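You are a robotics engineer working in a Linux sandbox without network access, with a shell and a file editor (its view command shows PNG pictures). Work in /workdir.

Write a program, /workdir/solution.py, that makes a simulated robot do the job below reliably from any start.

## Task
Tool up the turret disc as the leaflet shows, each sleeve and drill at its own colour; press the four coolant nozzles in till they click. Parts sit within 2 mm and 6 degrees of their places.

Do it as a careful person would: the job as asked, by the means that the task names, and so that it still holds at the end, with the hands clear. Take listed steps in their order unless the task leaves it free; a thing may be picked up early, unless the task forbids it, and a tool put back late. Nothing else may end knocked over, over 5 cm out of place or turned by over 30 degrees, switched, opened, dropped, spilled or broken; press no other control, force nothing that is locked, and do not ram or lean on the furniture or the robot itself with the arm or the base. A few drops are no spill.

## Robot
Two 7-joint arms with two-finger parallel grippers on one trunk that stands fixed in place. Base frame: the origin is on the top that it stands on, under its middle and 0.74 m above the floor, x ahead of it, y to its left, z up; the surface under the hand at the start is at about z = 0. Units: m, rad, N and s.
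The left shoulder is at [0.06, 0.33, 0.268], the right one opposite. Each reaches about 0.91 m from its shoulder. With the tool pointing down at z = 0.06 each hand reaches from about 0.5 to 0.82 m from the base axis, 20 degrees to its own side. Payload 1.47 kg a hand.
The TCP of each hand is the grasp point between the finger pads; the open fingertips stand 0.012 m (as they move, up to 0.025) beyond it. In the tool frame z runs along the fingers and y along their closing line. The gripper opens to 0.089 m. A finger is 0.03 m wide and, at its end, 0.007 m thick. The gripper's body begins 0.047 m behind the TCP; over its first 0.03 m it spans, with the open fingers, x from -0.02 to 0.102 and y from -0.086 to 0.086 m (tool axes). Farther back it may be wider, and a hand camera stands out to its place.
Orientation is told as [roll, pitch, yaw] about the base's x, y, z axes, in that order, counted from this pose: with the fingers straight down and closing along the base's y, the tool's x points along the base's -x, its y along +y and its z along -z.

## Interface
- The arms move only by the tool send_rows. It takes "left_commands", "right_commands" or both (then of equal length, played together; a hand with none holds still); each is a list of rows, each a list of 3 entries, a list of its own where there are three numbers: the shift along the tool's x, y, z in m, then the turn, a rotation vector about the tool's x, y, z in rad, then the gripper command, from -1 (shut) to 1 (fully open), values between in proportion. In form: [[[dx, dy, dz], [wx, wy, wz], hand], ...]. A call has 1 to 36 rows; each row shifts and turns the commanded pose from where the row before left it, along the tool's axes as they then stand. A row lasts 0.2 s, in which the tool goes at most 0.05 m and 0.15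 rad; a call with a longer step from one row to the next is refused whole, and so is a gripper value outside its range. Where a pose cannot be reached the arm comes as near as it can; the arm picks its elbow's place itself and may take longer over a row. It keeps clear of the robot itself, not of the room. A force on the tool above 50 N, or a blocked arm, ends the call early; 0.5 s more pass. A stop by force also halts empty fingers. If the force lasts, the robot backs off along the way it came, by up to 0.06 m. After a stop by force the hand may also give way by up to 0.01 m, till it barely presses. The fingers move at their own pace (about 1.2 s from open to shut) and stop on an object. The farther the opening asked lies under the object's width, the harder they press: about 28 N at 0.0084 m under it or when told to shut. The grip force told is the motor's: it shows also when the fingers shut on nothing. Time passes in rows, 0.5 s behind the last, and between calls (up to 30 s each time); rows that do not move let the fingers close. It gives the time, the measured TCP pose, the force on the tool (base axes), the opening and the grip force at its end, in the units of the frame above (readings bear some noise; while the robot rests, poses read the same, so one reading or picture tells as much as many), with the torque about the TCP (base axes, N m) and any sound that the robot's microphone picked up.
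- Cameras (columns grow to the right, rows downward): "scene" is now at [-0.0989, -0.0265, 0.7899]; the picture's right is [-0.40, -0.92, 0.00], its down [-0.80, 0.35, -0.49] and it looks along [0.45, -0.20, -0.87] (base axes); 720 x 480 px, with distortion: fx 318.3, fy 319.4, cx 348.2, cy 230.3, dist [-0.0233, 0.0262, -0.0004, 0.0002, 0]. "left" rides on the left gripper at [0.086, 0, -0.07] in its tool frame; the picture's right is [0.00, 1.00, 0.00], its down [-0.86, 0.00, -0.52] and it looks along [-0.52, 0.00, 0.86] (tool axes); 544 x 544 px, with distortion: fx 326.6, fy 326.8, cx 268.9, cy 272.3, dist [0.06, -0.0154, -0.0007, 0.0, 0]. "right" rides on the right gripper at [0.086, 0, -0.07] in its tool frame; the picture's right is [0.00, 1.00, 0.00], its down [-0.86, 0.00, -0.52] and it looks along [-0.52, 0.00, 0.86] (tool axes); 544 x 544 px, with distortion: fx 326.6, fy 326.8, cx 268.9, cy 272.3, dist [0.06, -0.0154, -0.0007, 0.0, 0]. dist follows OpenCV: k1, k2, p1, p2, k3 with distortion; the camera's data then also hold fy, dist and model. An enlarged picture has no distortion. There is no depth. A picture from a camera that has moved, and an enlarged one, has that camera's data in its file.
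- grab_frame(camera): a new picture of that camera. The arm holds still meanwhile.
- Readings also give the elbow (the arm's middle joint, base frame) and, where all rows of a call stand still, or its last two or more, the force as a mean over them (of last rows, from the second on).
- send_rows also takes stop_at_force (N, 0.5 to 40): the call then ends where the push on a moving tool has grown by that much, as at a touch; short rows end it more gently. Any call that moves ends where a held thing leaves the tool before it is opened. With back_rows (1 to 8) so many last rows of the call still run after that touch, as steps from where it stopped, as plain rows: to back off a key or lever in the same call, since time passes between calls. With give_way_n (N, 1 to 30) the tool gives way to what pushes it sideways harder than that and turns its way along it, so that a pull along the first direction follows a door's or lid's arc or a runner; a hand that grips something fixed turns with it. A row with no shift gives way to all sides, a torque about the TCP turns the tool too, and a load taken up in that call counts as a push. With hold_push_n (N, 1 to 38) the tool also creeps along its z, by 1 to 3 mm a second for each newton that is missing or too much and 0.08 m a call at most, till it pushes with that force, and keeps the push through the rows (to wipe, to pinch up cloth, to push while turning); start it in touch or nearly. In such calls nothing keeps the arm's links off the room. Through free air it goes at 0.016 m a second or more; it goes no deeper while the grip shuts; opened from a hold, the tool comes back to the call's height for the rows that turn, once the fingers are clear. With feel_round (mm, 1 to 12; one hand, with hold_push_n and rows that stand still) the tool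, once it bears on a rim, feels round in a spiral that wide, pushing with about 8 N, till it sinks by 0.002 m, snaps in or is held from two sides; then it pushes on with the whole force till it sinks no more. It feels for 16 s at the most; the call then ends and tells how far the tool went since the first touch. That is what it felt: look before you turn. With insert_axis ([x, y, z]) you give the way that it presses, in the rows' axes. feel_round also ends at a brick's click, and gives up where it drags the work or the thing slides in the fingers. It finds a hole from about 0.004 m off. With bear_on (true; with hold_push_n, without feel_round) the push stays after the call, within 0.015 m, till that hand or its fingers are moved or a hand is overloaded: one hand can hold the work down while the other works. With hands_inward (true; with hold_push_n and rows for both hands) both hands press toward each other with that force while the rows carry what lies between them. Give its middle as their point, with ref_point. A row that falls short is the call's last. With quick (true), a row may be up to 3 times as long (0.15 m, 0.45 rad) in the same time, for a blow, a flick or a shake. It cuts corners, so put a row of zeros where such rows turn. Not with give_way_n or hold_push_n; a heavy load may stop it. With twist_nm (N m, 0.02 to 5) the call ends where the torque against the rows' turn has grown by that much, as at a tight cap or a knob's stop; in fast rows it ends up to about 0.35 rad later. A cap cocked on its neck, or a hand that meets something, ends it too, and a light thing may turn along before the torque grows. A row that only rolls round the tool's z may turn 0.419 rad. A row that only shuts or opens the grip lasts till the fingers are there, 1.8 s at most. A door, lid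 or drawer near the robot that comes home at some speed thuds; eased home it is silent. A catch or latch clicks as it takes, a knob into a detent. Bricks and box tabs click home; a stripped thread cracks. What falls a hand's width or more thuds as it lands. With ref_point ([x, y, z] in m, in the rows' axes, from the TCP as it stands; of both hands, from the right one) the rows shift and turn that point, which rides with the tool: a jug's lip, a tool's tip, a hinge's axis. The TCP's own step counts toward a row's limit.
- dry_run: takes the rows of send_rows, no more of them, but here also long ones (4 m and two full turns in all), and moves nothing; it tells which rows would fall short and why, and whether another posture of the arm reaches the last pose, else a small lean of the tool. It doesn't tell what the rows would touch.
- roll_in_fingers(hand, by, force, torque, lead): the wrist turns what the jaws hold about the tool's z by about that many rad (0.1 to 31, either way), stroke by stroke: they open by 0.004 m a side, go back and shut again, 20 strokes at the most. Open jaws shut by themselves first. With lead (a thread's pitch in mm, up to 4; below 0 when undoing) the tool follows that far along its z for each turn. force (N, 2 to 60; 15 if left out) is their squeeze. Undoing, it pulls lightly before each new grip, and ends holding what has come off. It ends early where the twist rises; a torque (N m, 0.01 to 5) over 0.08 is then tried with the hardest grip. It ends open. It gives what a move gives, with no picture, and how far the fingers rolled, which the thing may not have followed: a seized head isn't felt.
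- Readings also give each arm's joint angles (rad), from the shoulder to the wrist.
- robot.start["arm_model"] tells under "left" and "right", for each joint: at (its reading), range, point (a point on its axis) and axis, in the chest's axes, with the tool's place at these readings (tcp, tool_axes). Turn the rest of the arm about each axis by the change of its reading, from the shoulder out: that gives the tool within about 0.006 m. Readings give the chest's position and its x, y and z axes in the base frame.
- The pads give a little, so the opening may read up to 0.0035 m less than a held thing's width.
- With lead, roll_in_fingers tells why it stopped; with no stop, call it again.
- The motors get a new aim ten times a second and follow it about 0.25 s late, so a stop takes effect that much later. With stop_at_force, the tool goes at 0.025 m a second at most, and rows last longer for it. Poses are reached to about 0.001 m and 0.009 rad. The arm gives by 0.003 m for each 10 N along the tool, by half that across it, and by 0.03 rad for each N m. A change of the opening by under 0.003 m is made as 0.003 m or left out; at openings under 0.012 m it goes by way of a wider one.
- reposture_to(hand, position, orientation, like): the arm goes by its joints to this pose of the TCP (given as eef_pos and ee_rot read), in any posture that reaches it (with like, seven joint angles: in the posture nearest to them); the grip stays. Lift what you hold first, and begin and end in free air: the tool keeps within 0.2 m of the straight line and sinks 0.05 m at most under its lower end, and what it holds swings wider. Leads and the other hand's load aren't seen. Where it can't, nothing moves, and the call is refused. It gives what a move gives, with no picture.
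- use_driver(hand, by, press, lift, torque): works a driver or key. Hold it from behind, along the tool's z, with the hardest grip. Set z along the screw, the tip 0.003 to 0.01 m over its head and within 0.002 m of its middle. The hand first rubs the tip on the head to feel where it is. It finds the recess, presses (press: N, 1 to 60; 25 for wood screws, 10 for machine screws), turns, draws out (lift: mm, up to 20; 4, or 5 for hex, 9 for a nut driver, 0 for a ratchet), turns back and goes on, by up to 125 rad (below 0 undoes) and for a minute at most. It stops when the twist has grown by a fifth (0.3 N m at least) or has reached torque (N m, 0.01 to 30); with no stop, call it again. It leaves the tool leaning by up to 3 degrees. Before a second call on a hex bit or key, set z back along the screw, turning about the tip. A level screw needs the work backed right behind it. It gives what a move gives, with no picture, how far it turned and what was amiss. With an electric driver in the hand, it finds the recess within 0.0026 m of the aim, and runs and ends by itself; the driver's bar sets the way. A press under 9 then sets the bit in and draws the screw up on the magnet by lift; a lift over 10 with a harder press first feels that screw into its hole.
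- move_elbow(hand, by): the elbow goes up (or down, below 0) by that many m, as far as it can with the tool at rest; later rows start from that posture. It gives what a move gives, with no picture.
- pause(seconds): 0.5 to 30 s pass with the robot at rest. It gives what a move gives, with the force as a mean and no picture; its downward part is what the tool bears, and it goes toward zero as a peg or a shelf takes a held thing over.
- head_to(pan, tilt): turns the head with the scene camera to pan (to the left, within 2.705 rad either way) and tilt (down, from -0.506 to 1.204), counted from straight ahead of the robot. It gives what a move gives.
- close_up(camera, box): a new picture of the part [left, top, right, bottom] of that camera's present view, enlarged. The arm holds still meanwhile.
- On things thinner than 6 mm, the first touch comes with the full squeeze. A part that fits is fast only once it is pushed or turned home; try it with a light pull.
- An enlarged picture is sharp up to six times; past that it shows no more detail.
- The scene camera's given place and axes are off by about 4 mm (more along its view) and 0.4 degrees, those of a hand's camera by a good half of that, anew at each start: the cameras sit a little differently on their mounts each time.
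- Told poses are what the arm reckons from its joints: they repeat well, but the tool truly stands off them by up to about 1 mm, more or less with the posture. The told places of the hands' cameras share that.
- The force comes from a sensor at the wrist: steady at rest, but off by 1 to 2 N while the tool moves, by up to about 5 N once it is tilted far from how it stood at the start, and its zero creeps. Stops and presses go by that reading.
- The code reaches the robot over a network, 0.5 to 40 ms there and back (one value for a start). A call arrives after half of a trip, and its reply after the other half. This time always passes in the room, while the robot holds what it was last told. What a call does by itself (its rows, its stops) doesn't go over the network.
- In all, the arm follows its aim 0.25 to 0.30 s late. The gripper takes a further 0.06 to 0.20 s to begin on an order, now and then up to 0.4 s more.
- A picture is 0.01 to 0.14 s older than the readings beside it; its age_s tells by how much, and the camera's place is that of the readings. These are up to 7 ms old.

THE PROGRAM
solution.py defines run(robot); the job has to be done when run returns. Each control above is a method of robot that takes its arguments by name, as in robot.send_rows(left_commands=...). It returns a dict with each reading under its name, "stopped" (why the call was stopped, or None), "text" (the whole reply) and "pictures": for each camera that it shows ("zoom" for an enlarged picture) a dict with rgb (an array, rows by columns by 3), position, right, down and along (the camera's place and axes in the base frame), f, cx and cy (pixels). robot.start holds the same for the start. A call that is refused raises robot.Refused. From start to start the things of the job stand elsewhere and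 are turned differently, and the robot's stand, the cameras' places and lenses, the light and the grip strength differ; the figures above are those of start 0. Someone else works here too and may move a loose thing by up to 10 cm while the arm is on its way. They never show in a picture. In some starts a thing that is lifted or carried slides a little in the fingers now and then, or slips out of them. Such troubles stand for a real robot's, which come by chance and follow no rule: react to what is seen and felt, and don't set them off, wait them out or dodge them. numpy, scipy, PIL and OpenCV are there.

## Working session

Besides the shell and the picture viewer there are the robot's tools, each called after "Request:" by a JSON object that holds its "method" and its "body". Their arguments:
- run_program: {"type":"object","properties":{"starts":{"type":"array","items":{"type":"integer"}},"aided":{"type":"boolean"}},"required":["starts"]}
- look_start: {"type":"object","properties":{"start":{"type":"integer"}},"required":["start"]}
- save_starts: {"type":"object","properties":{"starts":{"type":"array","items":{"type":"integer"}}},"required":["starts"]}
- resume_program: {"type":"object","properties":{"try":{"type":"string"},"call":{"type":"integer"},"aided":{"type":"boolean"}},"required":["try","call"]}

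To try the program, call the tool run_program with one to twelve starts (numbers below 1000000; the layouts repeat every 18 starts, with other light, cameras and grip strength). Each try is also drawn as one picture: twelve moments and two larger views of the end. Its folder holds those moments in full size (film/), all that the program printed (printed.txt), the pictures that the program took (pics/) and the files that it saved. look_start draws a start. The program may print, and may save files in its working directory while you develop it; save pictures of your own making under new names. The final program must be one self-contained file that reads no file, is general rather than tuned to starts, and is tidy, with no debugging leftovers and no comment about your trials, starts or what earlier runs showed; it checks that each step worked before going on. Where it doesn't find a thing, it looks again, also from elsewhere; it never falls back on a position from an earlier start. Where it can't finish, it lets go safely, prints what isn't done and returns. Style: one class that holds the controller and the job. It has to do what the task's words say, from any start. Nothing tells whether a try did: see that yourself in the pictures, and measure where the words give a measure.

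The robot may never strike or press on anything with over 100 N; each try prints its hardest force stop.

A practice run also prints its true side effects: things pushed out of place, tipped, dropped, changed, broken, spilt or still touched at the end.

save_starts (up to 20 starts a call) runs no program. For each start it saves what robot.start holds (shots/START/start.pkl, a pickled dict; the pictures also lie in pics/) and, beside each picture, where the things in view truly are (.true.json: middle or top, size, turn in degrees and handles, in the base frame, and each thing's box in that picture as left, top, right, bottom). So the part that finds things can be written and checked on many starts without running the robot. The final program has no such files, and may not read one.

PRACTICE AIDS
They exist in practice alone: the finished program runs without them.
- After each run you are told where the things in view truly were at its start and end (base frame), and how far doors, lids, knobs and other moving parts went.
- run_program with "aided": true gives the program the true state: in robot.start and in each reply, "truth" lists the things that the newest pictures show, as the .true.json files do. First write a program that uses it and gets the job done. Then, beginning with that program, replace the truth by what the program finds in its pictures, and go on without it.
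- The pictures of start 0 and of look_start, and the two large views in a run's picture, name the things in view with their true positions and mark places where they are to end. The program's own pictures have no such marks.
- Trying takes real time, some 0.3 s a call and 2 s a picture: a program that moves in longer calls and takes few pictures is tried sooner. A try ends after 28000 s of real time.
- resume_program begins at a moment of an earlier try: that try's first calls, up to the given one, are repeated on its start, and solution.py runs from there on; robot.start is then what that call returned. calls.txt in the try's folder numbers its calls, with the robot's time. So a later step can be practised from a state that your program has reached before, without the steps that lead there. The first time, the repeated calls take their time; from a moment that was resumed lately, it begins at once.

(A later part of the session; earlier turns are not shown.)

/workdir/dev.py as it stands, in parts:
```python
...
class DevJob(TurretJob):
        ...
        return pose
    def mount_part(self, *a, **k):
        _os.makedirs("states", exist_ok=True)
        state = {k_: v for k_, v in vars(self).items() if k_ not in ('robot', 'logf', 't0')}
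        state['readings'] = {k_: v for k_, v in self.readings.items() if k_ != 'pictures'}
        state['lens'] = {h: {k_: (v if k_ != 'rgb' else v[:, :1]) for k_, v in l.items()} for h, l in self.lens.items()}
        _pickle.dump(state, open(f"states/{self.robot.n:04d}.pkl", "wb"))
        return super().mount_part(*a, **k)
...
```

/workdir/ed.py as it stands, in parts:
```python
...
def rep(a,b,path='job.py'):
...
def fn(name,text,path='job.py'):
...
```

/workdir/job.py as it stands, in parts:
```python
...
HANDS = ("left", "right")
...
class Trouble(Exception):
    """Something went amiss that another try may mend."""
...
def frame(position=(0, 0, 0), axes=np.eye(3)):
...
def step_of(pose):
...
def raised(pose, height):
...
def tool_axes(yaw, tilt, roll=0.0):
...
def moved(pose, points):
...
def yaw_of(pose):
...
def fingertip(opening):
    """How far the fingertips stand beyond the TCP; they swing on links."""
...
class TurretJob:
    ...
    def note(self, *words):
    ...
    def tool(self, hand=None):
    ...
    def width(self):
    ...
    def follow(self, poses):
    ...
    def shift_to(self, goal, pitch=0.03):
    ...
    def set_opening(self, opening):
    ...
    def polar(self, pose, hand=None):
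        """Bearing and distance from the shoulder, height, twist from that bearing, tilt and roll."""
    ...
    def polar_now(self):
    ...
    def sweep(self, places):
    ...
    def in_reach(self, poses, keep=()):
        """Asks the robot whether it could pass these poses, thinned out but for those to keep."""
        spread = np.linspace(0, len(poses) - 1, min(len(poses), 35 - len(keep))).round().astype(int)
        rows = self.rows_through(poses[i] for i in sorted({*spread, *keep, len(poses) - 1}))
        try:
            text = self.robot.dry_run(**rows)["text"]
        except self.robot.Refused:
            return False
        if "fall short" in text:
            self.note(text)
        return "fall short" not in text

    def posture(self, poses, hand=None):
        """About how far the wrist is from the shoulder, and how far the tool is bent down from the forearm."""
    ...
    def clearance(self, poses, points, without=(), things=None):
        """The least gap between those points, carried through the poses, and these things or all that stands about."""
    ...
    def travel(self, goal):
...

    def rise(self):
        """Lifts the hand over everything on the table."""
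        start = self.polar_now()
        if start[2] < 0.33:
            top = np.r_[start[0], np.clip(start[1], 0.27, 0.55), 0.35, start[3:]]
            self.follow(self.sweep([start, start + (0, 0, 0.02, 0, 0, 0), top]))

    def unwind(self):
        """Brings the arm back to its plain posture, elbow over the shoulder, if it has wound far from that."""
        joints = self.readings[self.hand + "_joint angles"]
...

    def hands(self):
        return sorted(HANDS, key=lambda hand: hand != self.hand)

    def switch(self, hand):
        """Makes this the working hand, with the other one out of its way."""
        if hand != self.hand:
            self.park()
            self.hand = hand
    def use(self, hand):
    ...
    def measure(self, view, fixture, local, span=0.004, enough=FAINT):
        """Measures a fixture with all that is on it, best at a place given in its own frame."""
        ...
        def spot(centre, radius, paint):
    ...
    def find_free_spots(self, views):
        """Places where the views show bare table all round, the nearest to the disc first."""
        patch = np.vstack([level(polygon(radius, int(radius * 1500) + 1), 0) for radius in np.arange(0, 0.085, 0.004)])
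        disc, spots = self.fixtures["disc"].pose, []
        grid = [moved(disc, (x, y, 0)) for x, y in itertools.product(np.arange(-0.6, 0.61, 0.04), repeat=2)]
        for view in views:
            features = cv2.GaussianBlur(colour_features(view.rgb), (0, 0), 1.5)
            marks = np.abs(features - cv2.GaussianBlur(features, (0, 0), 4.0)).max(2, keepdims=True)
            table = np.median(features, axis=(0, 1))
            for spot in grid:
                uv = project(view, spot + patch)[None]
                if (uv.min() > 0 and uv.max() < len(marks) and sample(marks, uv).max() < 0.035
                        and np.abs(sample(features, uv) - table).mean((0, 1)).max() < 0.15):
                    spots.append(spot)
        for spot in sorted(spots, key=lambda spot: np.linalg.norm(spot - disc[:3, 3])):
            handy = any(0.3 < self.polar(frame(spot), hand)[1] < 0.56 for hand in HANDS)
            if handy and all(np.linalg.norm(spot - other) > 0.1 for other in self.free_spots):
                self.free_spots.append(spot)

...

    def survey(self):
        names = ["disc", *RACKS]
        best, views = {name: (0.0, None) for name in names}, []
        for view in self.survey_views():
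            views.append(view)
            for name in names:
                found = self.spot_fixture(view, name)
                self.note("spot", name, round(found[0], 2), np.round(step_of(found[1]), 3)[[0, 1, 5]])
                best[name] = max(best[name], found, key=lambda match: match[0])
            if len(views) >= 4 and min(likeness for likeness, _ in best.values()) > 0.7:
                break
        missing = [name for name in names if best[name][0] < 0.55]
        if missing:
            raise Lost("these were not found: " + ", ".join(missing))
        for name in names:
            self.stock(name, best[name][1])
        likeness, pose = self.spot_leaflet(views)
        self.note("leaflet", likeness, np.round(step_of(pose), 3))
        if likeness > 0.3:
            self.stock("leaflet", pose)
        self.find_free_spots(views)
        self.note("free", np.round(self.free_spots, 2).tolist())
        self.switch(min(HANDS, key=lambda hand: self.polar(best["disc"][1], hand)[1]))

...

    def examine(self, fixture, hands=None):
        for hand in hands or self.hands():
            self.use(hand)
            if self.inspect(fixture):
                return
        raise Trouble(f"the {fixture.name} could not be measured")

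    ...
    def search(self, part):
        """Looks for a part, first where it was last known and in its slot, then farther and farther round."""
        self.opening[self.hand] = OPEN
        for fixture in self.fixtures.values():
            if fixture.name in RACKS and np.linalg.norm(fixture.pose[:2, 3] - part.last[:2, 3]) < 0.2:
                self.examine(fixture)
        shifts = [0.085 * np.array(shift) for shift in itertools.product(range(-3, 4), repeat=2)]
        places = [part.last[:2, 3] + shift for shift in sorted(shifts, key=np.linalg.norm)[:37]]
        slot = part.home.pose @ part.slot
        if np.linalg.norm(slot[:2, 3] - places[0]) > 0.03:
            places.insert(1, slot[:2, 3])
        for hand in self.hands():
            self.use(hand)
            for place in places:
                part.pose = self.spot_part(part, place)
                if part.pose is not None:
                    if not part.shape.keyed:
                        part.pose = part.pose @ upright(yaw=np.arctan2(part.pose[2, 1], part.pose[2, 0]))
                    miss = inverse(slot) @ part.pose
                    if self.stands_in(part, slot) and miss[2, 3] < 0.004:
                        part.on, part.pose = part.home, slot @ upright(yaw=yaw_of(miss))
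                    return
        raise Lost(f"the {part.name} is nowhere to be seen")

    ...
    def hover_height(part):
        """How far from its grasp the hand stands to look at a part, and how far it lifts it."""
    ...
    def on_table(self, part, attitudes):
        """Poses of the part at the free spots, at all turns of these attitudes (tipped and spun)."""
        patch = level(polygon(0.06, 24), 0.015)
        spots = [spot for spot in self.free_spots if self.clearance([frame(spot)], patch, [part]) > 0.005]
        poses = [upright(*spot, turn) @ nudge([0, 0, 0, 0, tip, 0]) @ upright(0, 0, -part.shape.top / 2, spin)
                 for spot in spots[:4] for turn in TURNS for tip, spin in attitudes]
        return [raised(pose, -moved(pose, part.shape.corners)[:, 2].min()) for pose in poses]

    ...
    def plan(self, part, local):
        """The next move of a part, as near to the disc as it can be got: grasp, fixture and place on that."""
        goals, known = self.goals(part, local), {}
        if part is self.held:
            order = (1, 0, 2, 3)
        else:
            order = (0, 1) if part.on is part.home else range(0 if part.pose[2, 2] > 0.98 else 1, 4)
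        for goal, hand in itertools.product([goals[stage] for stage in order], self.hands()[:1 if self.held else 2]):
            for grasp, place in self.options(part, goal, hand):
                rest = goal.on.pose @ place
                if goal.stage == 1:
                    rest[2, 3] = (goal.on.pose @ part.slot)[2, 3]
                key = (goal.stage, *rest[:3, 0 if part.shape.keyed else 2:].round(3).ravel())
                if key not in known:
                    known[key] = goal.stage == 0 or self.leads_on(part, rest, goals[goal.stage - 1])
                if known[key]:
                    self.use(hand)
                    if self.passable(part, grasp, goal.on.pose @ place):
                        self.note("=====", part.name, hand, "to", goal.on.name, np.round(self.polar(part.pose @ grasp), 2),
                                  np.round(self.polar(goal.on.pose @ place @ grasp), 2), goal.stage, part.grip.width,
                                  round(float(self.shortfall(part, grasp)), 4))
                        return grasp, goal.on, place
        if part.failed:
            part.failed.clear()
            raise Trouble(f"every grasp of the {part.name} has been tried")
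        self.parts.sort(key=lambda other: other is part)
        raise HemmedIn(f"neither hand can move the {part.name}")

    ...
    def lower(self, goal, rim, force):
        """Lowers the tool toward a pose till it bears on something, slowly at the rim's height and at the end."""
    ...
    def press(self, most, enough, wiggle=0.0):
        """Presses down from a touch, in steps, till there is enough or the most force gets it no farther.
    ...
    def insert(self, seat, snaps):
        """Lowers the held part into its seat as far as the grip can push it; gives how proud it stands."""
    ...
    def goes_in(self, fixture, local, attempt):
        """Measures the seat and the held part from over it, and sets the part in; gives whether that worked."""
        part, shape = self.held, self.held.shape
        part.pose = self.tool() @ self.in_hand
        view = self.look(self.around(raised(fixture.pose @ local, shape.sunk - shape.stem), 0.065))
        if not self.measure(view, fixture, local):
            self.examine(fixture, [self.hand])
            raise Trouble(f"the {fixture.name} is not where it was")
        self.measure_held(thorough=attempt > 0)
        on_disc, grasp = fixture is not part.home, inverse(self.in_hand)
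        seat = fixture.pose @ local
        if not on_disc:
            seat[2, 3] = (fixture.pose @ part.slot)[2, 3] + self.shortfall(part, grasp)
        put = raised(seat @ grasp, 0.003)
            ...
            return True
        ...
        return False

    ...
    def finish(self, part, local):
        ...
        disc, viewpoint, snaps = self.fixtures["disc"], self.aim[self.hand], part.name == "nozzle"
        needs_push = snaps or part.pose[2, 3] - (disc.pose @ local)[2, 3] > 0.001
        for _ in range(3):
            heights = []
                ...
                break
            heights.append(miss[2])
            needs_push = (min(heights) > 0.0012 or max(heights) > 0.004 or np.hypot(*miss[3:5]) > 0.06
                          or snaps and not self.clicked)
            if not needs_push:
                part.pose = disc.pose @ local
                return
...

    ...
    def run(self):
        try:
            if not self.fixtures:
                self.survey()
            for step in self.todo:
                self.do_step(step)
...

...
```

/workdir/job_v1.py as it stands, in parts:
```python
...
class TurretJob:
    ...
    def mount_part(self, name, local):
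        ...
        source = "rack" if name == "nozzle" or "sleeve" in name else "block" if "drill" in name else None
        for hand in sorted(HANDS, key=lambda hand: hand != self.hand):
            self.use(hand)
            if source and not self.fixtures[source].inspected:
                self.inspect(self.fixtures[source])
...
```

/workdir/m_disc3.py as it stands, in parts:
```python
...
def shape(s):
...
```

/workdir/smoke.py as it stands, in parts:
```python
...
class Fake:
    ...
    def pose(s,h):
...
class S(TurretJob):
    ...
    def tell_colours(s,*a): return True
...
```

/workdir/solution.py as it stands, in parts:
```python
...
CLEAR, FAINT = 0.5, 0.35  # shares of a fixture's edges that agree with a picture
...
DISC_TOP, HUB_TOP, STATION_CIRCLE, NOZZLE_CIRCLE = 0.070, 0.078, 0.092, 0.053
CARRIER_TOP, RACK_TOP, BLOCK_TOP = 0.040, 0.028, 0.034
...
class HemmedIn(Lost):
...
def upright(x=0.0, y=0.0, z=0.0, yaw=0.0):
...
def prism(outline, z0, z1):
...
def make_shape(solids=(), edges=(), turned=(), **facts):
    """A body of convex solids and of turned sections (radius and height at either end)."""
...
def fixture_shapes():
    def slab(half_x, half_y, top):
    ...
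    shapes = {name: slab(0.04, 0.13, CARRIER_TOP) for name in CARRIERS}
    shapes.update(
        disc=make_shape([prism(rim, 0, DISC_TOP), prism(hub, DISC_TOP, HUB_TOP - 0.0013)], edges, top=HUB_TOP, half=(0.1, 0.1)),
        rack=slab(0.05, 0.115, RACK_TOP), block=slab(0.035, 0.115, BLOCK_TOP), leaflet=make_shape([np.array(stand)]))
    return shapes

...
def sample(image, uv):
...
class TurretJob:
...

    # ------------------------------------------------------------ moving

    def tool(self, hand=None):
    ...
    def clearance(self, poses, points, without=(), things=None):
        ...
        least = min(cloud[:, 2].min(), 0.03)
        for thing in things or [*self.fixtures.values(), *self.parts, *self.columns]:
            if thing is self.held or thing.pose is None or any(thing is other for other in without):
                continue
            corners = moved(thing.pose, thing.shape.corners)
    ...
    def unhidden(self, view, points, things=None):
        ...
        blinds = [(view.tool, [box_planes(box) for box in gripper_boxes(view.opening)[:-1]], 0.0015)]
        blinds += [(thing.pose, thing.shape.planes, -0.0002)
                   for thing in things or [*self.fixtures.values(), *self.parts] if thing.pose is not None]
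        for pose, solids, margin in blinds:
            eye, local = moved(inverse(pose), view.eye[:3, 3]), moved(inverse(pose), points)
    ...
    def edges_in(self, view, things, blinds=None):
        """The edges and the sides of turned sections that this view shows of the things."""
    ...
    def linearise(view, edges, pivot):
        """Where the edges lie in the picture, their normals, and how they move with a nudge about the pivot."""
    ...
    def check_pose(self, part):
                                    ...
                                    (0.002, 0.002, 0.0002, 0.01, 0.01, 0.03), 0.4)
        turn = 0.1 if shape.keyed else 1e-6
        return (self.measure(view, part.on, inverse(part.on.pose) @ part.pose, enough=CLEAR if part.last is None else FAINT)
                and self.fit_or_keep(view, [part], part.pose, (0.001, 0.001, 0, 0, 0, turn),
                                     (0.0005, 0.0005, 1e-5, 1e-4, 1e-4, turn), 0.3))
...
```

```bash
cd /workdir && grep -v "fall short" runs/033_start11/log.txt | grep -E "^\[[0-9]+s c(8[4-9][0-9]) " | cut -c1-170 | head -40; echo ...; grep -v "fall short" runs/033_start11/log.txt | grep -E "^\[[0-9]+s c(133[3-9]|134[0-9]|135[0-4]) " | cut -c1-170
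```

```text
[2574s c843 v222] spotted boring holder [0.267 0.058 0.05 ] -0.0 0.0 [ 0.352 -0.112  0.197  0.002  0.002  2.264]
[2617s c849 v224] spotted boring holder [ 0.437 -0.282  0.11 ] -0.0 0.0 [ 0.352 -0.112  0.197  0.002  0.002  2.264]
[2658s c855 v226] spotted boring holder [0.437 0.058 0.05 ] 0.23 0.71 [ 0.497  0.074  0.02   0.244 -1.562  0.284]
[2700s c861 v228] confirmed 0.26 0.72 [ 0.497  0.074  0.02   0.262 -1.552  0.263] 0.0
[2700s c862 v228] ===== boring holder right to gold carrier [ 0.77  0.56  0.03  5.85 -0.31 -0.  ] [ 0.8   0.43  0.08  5.47  1.26 -0.  ] 1 0.039 0.0
[2714s c865 v229] fit boring holder 437 0.71 [ 0.51 -0.   -0.33  2.55 -4.1   1.19]
[2717s c867 v229] down None [ 1.6 -0.2  0.5] [ 0.43  0.1   0.78 -0.18 -0.38  3.59]
[2718s c868 v229] shut 0.0388 [ 2.9 -0.6  1. ] [-0.02 -0.35  0.61  0.45 -2.38  5.49]
[2735s c876 v231] respot gold carrier [-0.014  0.002  0.001  0.     0.    -0.   ]
[2735s c877 v232] fit gold carrier 727 0.83 [ 0.16 -0.28 -0.26 -1.76  1.61 -0.57]
[2735s c878 v233] fit gold carrier 727 0.87 [14.09 -2.34 -1.25 -1.75  2.29 -0.01]
[2735s c878 v233] TROUBLE the gold carrier is not where it was
[2735s c879 v233] ===== boring holder right to gold carrier [ 0.93  0.32  0.26  0.63 -0.   -0.  ] [ 0.8   0.43  0.08  5.47  1.26 -0.  ] 1 0.039 0.0
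[2757s c887 v235] respot gold carrier [-0.008  0.002  0.001  0.     0.    -0.   ]
[2757s c888 v236] fit gold carrier 726 0.81 [ 0.45  0.32 -0.31 -0.43  2.64  1.87]
[2757s c889 v237] fit gold carrier 725 0.84 [ 8.37 -1.71 -1.45 -0.83  2.07  1.31]
[2757s c889 v237] TROUBLE the gold carrier is not where it was
[2757s c890 v237] ===== boring holder right to gold carrier [0.93 0.32 0.26 0.63 0.01 0.  ] [ 0.8   0.43  0.07  5.47  1.26 -0.  ] 1 0.039 0.0
[2779s c898 v239] respot gold carrier [-0.014  0.002  0.001  0.     0.    -0.   ]
[2779s c899 v240] fit gold carrier 728 0.85 [-0.39  0.25  0.19 -0.35  2.71 -1.22]
...
[3580s c1333 v366] ===== blue drill right to disc [ 0.95  0.67  0.1   5.41 -0.    0.  ] [ 0.13  0.36  0.17  5.37  0.   -0.  ] 0 0.012 0.0
[3585s c1336 v367] fit block 233 0.9 [-0.25 -0.09 -0.34 -0.18 -0.1   2.18]
[3585s c1336 v367] fit blue drill 119 0.92 [-0.02 -0.    0.   -0.    0.   -0.  ]
[3589s c1338 v367] down None [2.  0.2 0.1] [-0.38 -0.07  0.03  2.    0.    3.68]
[3590s c1339 v367] shut 0.0119 [2.  0.3 0.5] [-0.48 -0.07  0.03  2.   -0.01 -5.32]
[3597s c1343 v367] DROP blue drill tool [ 0.4323 -0.2632  0.253 ] home [0.44902682 0.21141385 0.00710733] left the tool
[3597s c1343 v367] TROUBLE the blue drill slipped out of the fingers
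[3610s c1349 v369] fit blue drill 109 0.63 [ 0.17 -2.13 -0.97  1.15 -0.4  -0.  ]
[3610s c1349 v369] fit blue drill 109 0.66 [-0.66  1.65 -1.03 -0.19  0.29  0.  ]
[3610s c1350 v369] ===== blue drill right to disc [ 0.13  0.36  0.17  4.56 -0.   -0.  ] [ 0.13  0.36  0.17  4.33 -0.   -0.  ] 0 0.012 0.0
[3614s c1353 v370] fit disc 1170 0.6 [ 0.25  0.41 -0.14 -5.44  1.63 -3.79]
[3614s c1353 v370] fit blue drill 105 0.59 [ 0.11 -0.31 -3.34  3.26  0.87 -0.  ]
[3614s c1353 v370] sits 0.59 [ 0.1 -0.3 -3.3  3.3  0.9 -0. ]
[3614s c1354 v370] ===== green drill right to disc [ 1.06  0.51  0.11  4.26 -0.    0.  ] [ 0.46  0.4   0.18  4.52 -0.   -0.  ] 0 0.014 0.0
```

```bash
cd /workdir && grep -v "fall short" runs/033_start6/log.txt | grep -E "^\[[0-9]+s c(3[89][0-9]|4[0-9][0-9]|5[0-4][0-9]) " | grep -v "fit \|spotted" | cut -c1-190 | head -50; cat t_plan.py
```

```text
[718s c380 v83] confirmed 0.05 0.43 [ 0.395 -0.028  0.093  0.467  0.11  -1.272] 0.9
[783s c392 v87] confirmed 0.27 0.73 [ 0.464 -0.094  0.02  -0.696 -1.459 -0.692] -0.0
[783s c393 v87] ===== gold holder right to gold carrier [0.58 0.47 0.08 1.68 0.94 0.  ] [ 0.91  0.47  0.07  3.98 -0.63 -0.  ] 1 0.016 0.0085
[807s c399 v88] down None [0.  0.2 0.6] [ 0.01 -0.16  0.2   3.09  0.99 -7.71]
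[808s c400 v88] shut 0.0161 [0.1 0.6 0.5] [ 0.01 -0.16  0.2   1.47  0.99 -6.54]
[817s c405 v90] held 0.52 [  0.3   0.1 -20.6   0.2 -65.5  -0.7]
[817s c405 v90] TROUBLE the gold holder has moved too far in the fingers
[820s c407 v90] ===== gold holder right to table [ 0.92  0.47  0.21  3.99 -0.63 -0.01] [-1.33  0.42  0.08  4.48  0.88  0.  ] 2 0.016 0.0
[833s c410 v90] lower None [ 0.1  0.  -4.6] [-1.54  0.63  2.84 -3.82  2.09  0.15]
[840s c415 v91] respot rack [-0.002  0.002  0.    -0.     0.     0.   ]
[895s c429 v97] confirmed 0.37 0.85 [ 0.185 -0.743  0.024 -0.026  3.141  0.013] -1.0
[895s c430 v97] ===== gold holder right to table [-1.3   0.43  0.03  4.46  1.05 -0.01] [-1.31  0.43  0.03  1.83 -0.52 -0.  ] 2 0.046 0.028
[925s c435 v98] down None [ 0.3 -0.2  0.3] [ 0.22  0.48  0.6   0.54  0.37 -2.63]
[927s c436 v98] shut 0.046 [ 0.1 -0.1  1. ] [ 0.17  0.28  0.52  2.54  0.37 -2.63]
[940s c440 v98] lower stopped in row 17 (r [-0.2 -0.9 -3.1] [ 0.08 -0.66 -0.41  2.26  1.21 -4.66]
[951s c445 v99] respot rack [-0.002  0.002  0.001 -0.     0.     0.   ]
[1005s c459 v105] confirmed 0.28 0.74 [ 0.178 -0.748  0.02  -1.926 -0.521 -1.92 ] -0.0
[1005s c460 v105] ===== gold holder right to gold carrier [-1.24  0.43  0.07  1.77  1.15  0.  ] [ 0.69  0.43  0.07  1.59 -0.42  0.  ] 1 0.016 0.0042
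[1030s c466 v106] down None [ 0.1 -0.3  0.8] [-0.23 -0.09 -0.24  3.42 -4.28 -3.55]
[1031s c467 v106] shut 0.0161 [ 0.  -0.1  1.3] [-0.2  -0.04 -0.16  1.59 -4.27 -2.73]
[1039s c472 v108] held 0.56 [ -0.4  -0.1   1.3  -1.  -38.4  -0.1]
[1042s c474 v108] lower stopped in row 2 (ri [-0.3 -0.4 -4.4] [-21.97   0.16 -43.71   1.18  -8.47   0.9 ]
[1043s c475 v108] press [-0.4 -0.2 -0.1] [ 1.7 -0.1  6.5] False
[1044s c476 v108] press [-0.3 -0.3  0.1] [ 1.4 -0.4 11.6] False
[1045s c477 v108] press [-0.3 -0.4  0.1] [ 1.2 -0.3 11.9] False
[1046s c478 v108] press [-0.2 -0.4  0.2] [ 0.7 -0.9 14.2] False
[1047s c480 v109] held 0.51 [ -0.6  -0.3  -3.6  -0.4 -29.8   0.4]
[1047s c480 v109] proud 45.8
[1049s c483 v111] held 0.76 [   7.5    0.5  -22.1   -0.5 -429.5   -3.8]
[1049s c483 v111] TROUBLE the gold holder has moved too far in the fingers
[1055s c485 v111] ===== gold holder right to table [ 0.68  0.43  0.21  1.6  -0.49 -0.01] [-1.25  0.43  0.08  1.78  0.65  0.  ] 2 0.016 0.0065
[1066s c488 v111] lower stopped in row 17 (r [ 0.2 -0.3 -2.6] [-0.54  0.22  1.93  2.43  0.    0.45]
[1076s c493 v112] respot rack [-0.002  0.002  0.001 -0.    -0.    -0.   ]
[1131s c507 v118] confirmed 0.28 0.74 [ 0.177 -0.747  0.02  -1.926 -0.522 -1.911] -0.01
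[1131s c508 v118] ===== gold holder right to gold carrier [-1.24  0.43  0.07  1.77  1.16  0.01] [ 0.69  0.43  0.07  1.59 -0.42 -0.  ] 1 0.016 0.0042
[1155s c514 v119] down None [ 0.  -0.1  0.9] [ 0.34 -0.36  0.25  2.47 -0.31 -8.14]
[1156s c515 v119] shut 0.0161 [-0.8  0.8  1. ] [ 0.22 -0.26  0.49  2.71 -0.32 -6.96]
[1165s c520 v121] held 0.54 [  1.3  -0.   -3.8   0.8 -34.5  -0.1]
[1168s c522 v121] lower stopped in row 2 (ri [-0.2 -0.8 -1.2] [-20.89   0.18 -42.96  -1.04  -5.32   1.09]
[1169s c523 v121] press [-0.2 -0.2  0. ] [2.1 0.5 3.3] False
[1170s c524 v121] press [-0.1 -0.3 -0.2] [2.3 0.7 5.5] False
[1171s c525 v121] press [-0.  -0.4 -0.1] [1.3 0.  9.7] False
[1172s c526 v121] press [-0.  -0.6 -0.2] [ 0.7 -0.6 12. ] False
[1172s c527 v121] press [-0.  -0.5 -0.2] [ 0.7 -0.6 12. ] False
[1174s c528 v121] press [-0.  -0.6 -0.2] [ 0.9 -1.8 13.9] False
[1175s c530 v122] held 0.75 [   2.7   -0.   -19.4    2.7 -439.1   -2.1]
[1175s c530 v122] proud 28.4
[1179s c533 v124] held 0.63 [-1.   0.2 -1.7  0.8 -4.5  0. ]
[1179s c533 v124] TROUBLE the gold holder has moved too far in the fingers
[1188s c535 v124] ===== gold holder right to table [ 0.66  0.43  0.2   1.62 -0.89 -0.01] [-1.25  0.43  0.09  1.78  0.67  0.01] 2 0.016 0.0068
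"""offline: planner on recorded fallen poses"""
from smoke import *
import time
np.set_printoptions(suppress=True,linewidth=200,precision=3)
def load(path):
    d=pickle.load(open(path,'rb')); f=Fake(); j=S(f); f.job=j
    for k,p in d['fixtures'].items(): j.stock(k,p)
    j.parts=[]
    for name,pose,home,slot,on in d['parts']:
        j.parts.append(Record(name=name,shape=j.shapes[name],pose=pose,home=j.fixtures[home],slot=slot,on=j.fixtures.get(on),seat=None,last=None,grip=None,failed=[]))
    j.free_spots=d['free']; j.calibrated=set(HANDS)
    for f in j.fixtures.values(): f.inspected=True
    part=j.parts[d['index']]; part.last=d['last']
    return j,part,d
if __name__=='__main__':
  for path in sys.argv[1:]:
    j,part,d=load(path)
    if d['pose'] is None: continue
    part.pose=d['pose']
    if not part.shape.keyed: part.pose = part.pose @ upright(yaw=np.arctan2(part.pose[2, 1], part.pose[2, 0]))
    slot=part.home.pose@part.slot
    if j.stands_in(part,slot): continue
    j.hand='left'; j.switch('right')
    local=next(l for st in j.todo for n,l in st if n==part.name)
    print(path,part.name,'up',round(part.pose[2,2],2),part.pose[:3,3],'free',len(j.free_spots),flush=True)
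    t=time.time()
    try: j.plan(part,local)
    except (Lost,Trouble) as e: print('   !!',e)
    print('   t',round(time.time()-t,1),flush=True)
```

```bash
cd /workdir && cp job.py job_v10.py && cat > /tmp/e1.py <<'EOF'
import sys; sys.path.insert(0,'/workdir')
from ed import *
# A: stretched arm
fn('rise','''
    def rise(self):
        """Lifts the hand over everything on the table; an outstretched arm draws in from the outset."""
        start = self.polar_now()
        if start[2] < 0.33:
            inward = 0.02 * (self.posture(self.aim[self.hand])[0] > 0.638)
            top = np.r_[start[0], np.clip(start[1], 0.27, 0.55), 0.35, start[3:]]
            self.follow(self.sweep([start, start + (0, -inward, 0.02, 0, 0, 0), top]))
''')
fn('hands','''
    def hands(self):
        """The hands that may make the next move, first the one that is nearer to the disc."""
        if self.held:
            return [self.hand]
        return sorted(HANDS, key=lambda hand: self.polar(self.fixtures["disc"].pose, hand)[1])
''')
rep('''        self.switch(min(HANDS, key=lambda hand: self.polar(best["disc"][1], hand)[1]))''','''        self.switch(self.hands()[0])''')
rep('''    def examine(self, fixture, hands=None):
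        for hand in hands or self.hands():''','''    def examine(self, fixture):
        for hand in self.hands():''')
rep('''        for hand in self.hands():
            self.use(hand)
            for place in places:''','''        for hand in sorted(HANDS, key=lambda hand: hand != self.hand):
            self.use(hand)
            for place in places:''')
rep('''self.hands()[:1 if self.held else 2]):''','''self.hands()):''')
# E: the seat cannot be seen from over it
rep('''        if not self.measure(view, fixture, local):
            self.examine(fixture, [self.hand])
            raise Trouble(f"the {fixture.name} is not where it was")
''','''        if not self.measure(view, fixture, local):
            self.examine(fixture)
            self.travel(raised(fixture.pose @ local @ inverse(self.in_hand), self.hover_height(part)))
''')
# D: free spots
rep('''            handy = any(0.3 < self.polar(frame(spot), hand)[1] < 0.56 for hand in HANDS)
''','''            handy = 0.3 < min(self.polar(frame(spot), hand)[1] for hand in HANDS) < 0.56 and np.hypot(*spot[:2]) > 0.25
''')
rep('''self.clearance([frame(spot)], patch, [part]) > 0.005]''','''self.clearance([frame(spot)], patch) > 0.005]''')
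# B: touch check
rep('''        needs_push = snaps or part.pose[2, 3] - (disc.pose @ local)[2, 3] > 0.001
''','''        needs_push = snaps or part.last is not None or part.pose[2, 3] - (disc.pose @ local)[2, 3] > 0.001
''')
rep('''            heights.append(miss[2])
            needs_push = (min(heights)''','''            heights.append(miss[2])
            if heights[0] < -0.004:
                part.seat = None
                break
            needs_push = (min(heights)''')
rep('''        if "fall short" in text:
            self.note(text)
        return "fall short" not in text''','''        return "fall short" not in text''')
rep('''            if not self.fixtures:
                self.survey()
''','''            self.survey()
''')
rep('''    def mount_part(self, *a, **k):''','''    def survey(self):
        if not self.fixtures: super().survey()
    def mount_part(self, *a, **k):''','dev.py')
EOF
python3 /tmp/e1.py; grep -h "sits" runs/030*/log.txt runs/033*/log.txt runs/029*/log.txt | sed 's/\[/ /g;s/\]/ /g' | awk '{print $8, $5}' | sort -n | awk '{a[NR]=$0} END{for(i=1;i<=10;i++)print a[i]; print "..."; for(i=NR-10;i<=NR;i++)print a[i]; print NR}'; grep -h "pushed" runs/030*/log.txt runs/033*/log.txt | cut -c1-100 | sed 's/\[/ /g;s/\]/ /g' | awk '{print $8}' | sort -n | tr '\n' ' '
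```

```text
-3.3 0.59
-1.8 0.89
-1.6 0.81
-1.6 0.82
-1.6 0.85
-1.5 0.83
-1.4 0.81
-1.4 0.82
-1.4 0.85
-1.4 0.86
...
2.1 0.92
2.2 0.92
2.3 0.96
2.4 0.93
2.5 0.9
2.5 0.93
2.6 0.88
2.6 0.91
2.6 0.94
2.7 0.66
3.1 0.91
171
-2.26 -1.95 -1.75 -1.49 -1.36 -1.32 -1.22 -1.04 -0.87 -0.85 -0.75 -0.72 -0.7 -0.67 -0.62 -0.56 -0.56 -0.49 -0.46 -0.42 -0.41 -0.15 -0.11 -0.02 0.03 0.08 0.09 0.11 0.12 0.26 0.28 0.28 0.41 0.48 0.49 0.57 
```

```bash
cd /workdir && cat > /tmp/e2.py <<'EOF'
import sys; sys.path.insert(0,'/workdir')
from ed import *
fn('push_home','''
    def push_home(self, part, seat):
        """Presses a part in its hole with the fingertips, a nozzle till it clicks; gives how proud it stands."""
        opening = 0.022 if part.name == "boring holder" else 0
        axes = tool_axes(yaw_of(self.aim[self.hand]), 0)
        home = frame(moved(seat, (0, 0, part.shape.top + fingertip(opening))), axes)
        expected = max(part.pose[2, 3] - seat[2, 3], 0)

        def proud():
            return self.tool()[2, 3] - home[2, 3]

        def enough(push):
            return proud() < -0.005 or (self.clicked or part.name != "nozzle") and push > 12 and proud() < 0.001

        self.opening[self.hand] = self.width()
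        self.shift_to(raised(home, expected + 0.01))
        self.set_opening(opening)
        self.lower(home, expected, 3)
        self.press(42, enough)
        self.note("pushed", self.clicked, np.round(step_of(inverse(home) @ self.tool()) * 1000, 2))
        height = proud()
        self.shift_to(raised(home, max(height, 0) + 0.01))
        return height
''')
EOF
python3 /tmp/e2.py
cat > strip.py <<'EOF'
"""job.py without its note hooks -> stdout"""
import ast,sys
src=open('job.py').read(); lines=src.split('\n'); drop=set()
for n in ast.walk(ast.parse(src)):
    if isinstance(n,ast.Expr) and isinstance(n.value,ast.Call) and getattr(n.value.func,'attr','')=='note':
        drop|=set(range(n.lineno,n.end_lineno+1))
    if isinstance(n,ast.FunctionDef) and n.name=='note': drop|=set(range(n.lineno,n.end_lineno+2))
sys.stdout.write('\n'.join(l for i,l in enumerate(lines,1) if i not in drop))
EOF
cat > build <<'EOF'
#!/bin/bash
cd /workdir
if [ "$1" = final ]; then python3 strip.py > solution.py; else cat job.py dev.py $1 > solution.py; fi
python3 -m py_compile solution.py
EOF
./build final; awk 'length>120{print NR": "$0}' solution.py; grep -n note solution.py; python3 -m pyflakes solution.py 2>&1 | head; cat smoke.py | head -60
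```

```text
251:         disc=make_shape([prism(rim, 0, DISC_TOP), prism(hub, DISC_TOP, HUB_TOP - 0.0013)], edges, top=HUB_TOP, half=(0.1, 0.1)),
801:                 a, b = ((v - (v * seen).sum(1, keepdims=True) / count) * seen for v in (-sample(shade, uv)[..., 0], ink))
808:             poses = [best @ upright(x, y, 0, yaw) for x in shifts for y in shifts[2:-2] for yaw in np.linspace(-turn, turn, 9)]
1025:         edges = self.edges_in(view, [thing for thing in (*self.fixtures.values(), *self.parts) if thing.pose is not None])
1045:         planes = [frame(eye + axes[:, 2] * (z - eye[2]) / axes[2, 2], axes) for z in point[2] + np.array([-0.03, 0, 0.035])]
1059:             matches.setdefault(polar, []).append(((score.max() / 200 - 0.3 * len(pixels)) / len(pixels) ** 0.5, centre, turn))
1386:         return (self.measure(view, part.on, inverse(part.on.pose) @ part.pose, enough=CLEAR if part.last is None else FAINT)
python3.13: No module named pyflakes
"""offline: plays the job against a kinematic stand-in with perfect vision, to catch plain errors in the code"""
import sys, pickle, glob, numpy as np
import job
from job import *
class Fake:
    class Refused(Exception): pass
    def __init__(s):
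        s.start=pickle.load(open('shots/0/start.pkl','rb')); s.r=dict(s.start); s.n=0
    def pose(s,h):
        return frame(s.r[h+'_eef_pos'],Rotation.from_euler('xyz',s.r[h+'_ee_rot']).as_matrix()@DOWN)
    def send_rows(s,**k):
        s.n+=1
        for h in HANDS:
            rows=k.get(h+'_commands')
            if not rows: continue
            assert 1<=len(rows)<=36
            p=s.pose(h)
            for d,w,g in rows:
                assert np.linalg.norm(d)<=0.05 and np.linalg.norm(w)<=0.15 and -1<=g<=1,(d,w,g)
                p=p@nudge([*d,*w])
            s.r[h+'_eef_pos']=p[:3,3].tolist(); s.r[h+'_ee_rot']=Rotation.from_matrix(p[:3,:3]@DOWN).as_euler('xyz').tolist()
            w=(g+1)/2*OPEN; s.r[h+'_gripper_width']=max(w,s.job.floor())
            t=s.job.polar(p,h)[3]; j=list(s.r[h+'_joint angles']); j[6]=PI-t if h=='right' else t-PI; s.r[h+'_joint angles']=j
        s.r.update(stopped=None,text='',heard='snap'); return dict(s.r)
    def dry_run(s,**k): return dict(text='')
    def move_elbow(s,**k): return dict(s.r)
    def reposture_to(s,**k): return dict(s.r)
    def close_up(s,camera,box):
        return dict(pictures=dict(zoom=dict(f=326*544/(box[2]-box[0]),cx=(270-box[0])*544/(box[2]-box[0]),cy=(272-box[1])*544/(box[2]-box[0]),rgb=s.start['pictures']['right']['rgb'])))
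class S(TurretJob):
    part=None
    def floor(s): return s.part.grip.width if s.part else 0
    def take_hold(s,part,*a): s.part=part; return super().take_hold(part,*a)
    def push_home(s,*a): s.part=None; super().push_home(*a); return 0.0
    def fit(s,*a): return 0.9
    def tell_colours(s,*a): return True
    def search(s,part): part.pose=part.home.pose@part.slot@upright(yaw=yaw_of(inverse(part.home.pose@part.slot)@part.last)); part.on=part.home
    def note(s,*w):
        if w[0] in ('=====','TROUBLE','draw aside','drawn') or V: print(*w)
V=False
def make(path):
    f=Fake(); j=S(f); f.job=j
    st=pickle.load(open(path,'rb')); st.pop('shapes')
    for k in ('fixtures','parts','todo','hand','mount','shoulder','calibrated','aim','opening','free_spots'): setattr(j,k,st.get(k,[]))
    for p in j.parts: p.failed=[]; p.last=p.grip=None
    for p in j.fixtures.values(): p.draws=0
    f.r.update(st['readings']); j.readings=dict(f.r)
    for t in [*j.fixtures.values(),*j.parts]: t.shape=j.shapes[t.name]
    return j
if __name__=='__main__':
    np.set_printoptions(suppress=True,linewidth=200)
    d=glob.glob(f'runs/{sys.argv[1]}')[0]; fs=sorted(glob.glob(d+'/states/*.pkl'))
    j=make(fs[0]); last=pickle.load(open(fs[-1],'rb'))
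    for p,q in zip(j.parts,last['parts']): p.name=q.name; p.shape=j.shapes[p.name]
    j.run(); print('calls',j.robot.n)
```

```bash
cd /workdir && cat > /tmp/e3.py <<'EOF'
import sys; sys.path.insert(0,'/workdir')
from ed import *
rep('''    shapes.update(
        disc=make_shape([prism(rim, 0, DISC_TOP), prism(hub, DISC_TOP, HUB_TOP - 0.0013)], edges, top=HUB_TOP, half=(0.1, 0.1)),
        rack=slab(0.05, 0.115, RACK_TOP), block=slab(0.035, 0.115, BLOCK_TOP), leaflet=make_shape([np.array(stand)]))
''','''    plates = [prism(rim, 0, DISC_TOP), prism(hub, DISC_TOP, HUB_TOP - 0.0013)]
    shapes.update(disc=make_shape(plates, edges, top=HUB_TOP, half=(0.1, 0.1)), leaflet=make_shape([np.array(stand)]),
                  rack=slab(0.05, 0.115, RACK_TOP), block=slab(0.035, 0.115, BLOCK_TOP))
''')
rep('''                a, b = ((v - (v * seen).sum(1, keepdims=True) / count) * seen for v in (-sample(shade, uv)[..., 0], ink))
''','''                a, b = ((dark - (dark * seen).sum(1, keepdims=True) / count) * seen
                        for dark in (-sample(shade, uv)[..., 0], ink))
''')
rep('''            poses = [best @ upright(x, y, 0, yaw) for x in shifts for y in shifts[2:-2] for yaw in np.linspace(-turn, turn, 9)]
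''','''            poses = [best @ upright(x, y, 0, yaw)
                     for x, y, yaw in itertools.product(shifts, shifts[2:-2], np.linspace(-turn, turn, 9))]
''')
rep('''        edges = self.edges_in(view, [thing for thing in (*self.fixtures.values(), *self.parts) if thing.pose is not None])
        uv, across, _ = self.linearise(view, edges, np.eye(4))
''','''        uv, across, _ = self.linearise(view, self.edges_in(view, self.known_things()), np.eye(4))
''')
rep('''        for thing in things or [*self.fixtures.values(), *self.parts, *self.columns]:
            if thing is self.held or thing.pose is None or any(thing is other for other in without):
''','''        for thing in things or self.known_things() + self.columns:
            if thing is self.held or any(thing is other for other in without):
''')
rep('''        blinds += [(thing.pose, thing.shape.planes, -0.0002)
                   for thing in things or [*self.fixtures.values(), *self.parts] if thing.pose is not None]
''','''        blinds += [(thing.pose, thing.shape.planes, -0.0002) for thing in things or self.known_things()]
''')
rep('''    # ------------------------------------------------------------ moving
''','''    def known_things(self):
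        return [thing for thing in (*self.fixtures.values(), *self.parts) if thing.pose is not None]

    # ------------------------------------------------------------ moving
''')
rep('''        planes = [frame(eye + axes[:, 2] * (z - eye[2]) / axes[2, 2], axes) for z in point[2] + np.array([-0.03, 0, 0.035])]
''','''        planes = [frame(eye + axes[:, 2] * (point[2] + rise - eye[2]) / axes[2, 2], axes) for rise in (-0.03, 0, 0.035)]
''')
rep('''            matches.setdefault(polar, []).append(((score.max() / 200 - 0.3 * len(pixels)) / len(pixels) ** 0.5, centre, turn))
''','''            excess = (score.max() / 200 - 0.3 * len(pixels)) / len(pixels) ** 0.5
            matches.setdefault(polar, []).append((excess, centre, turn))
''')
rep('''        turn = 0.1 if shape.keyed else 1e-6
        return (self.measure(view, part.on, inverse(part.on.pose) @ part.pose, enough=CLEAR if part.last is None else FAINT)
''','''        turn, enough = 0.1 if shape.keyed else 1e-6, CLEAR if part.last is None else FAINT
        return (self.measure(view, part.on, inverse(part.on.pose) @ part.pose, enough=enough)
''')
EOF
python3 /tmp/e3.py; ./build final; awk 'length>120{print NR": "$0}' solution.py; wc -l solution.py; ./build; time python3 all18.py 0.002 5 3 | tail -8
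```

```text
1769 solution.py
5
Stopped, as these were not found: disc, block, gold carrier, orange carrier. Not done: nozzle, nozzle, nozzle, nozzle, stopper, gold holder, silver holder, black holder, boring holder, boring holder, boring holder, boring holder, red sleeve, yellow sleeve, blue sleeve, green sleeve, red drill, yellow drill, blue drill, green drill.
3
Stopped, as these were not found: disc, block, gold carrier, orange carrier. Not done: nozzle, nozzle, nozzle, nozzle, stopper, gold holder, silver holder, black holder, boring holder, boring holder, boring holder, boring holder, red sleeve, yellow sleeve, blue sleeve, green sleeve, red drill, yellow drill, blue drill, green drill.
real	0m34.973s
user	0m34.557s
sys	0m0.492s
```

```bash
cd /workdir && python3 - <<'EOF'
import sys; sys.path.insert(0,'/workdir')
from ed import *
rep("    def tell_colours(s,*a): return True\n","    def tell_colours(s,*a): return True\n    def survey(s): pass\n",'smoke.py')
EOF
time python3 all18.py 0.002 5 3 | tail -8
```

```text
5
3
     draw aside boring holder gold carrier 4.106317392561093e-05 [0.001 0.01 ] 0.009570790476315004
real	0m12.117s
user	0m11.953s
sys	0m0.352s
```

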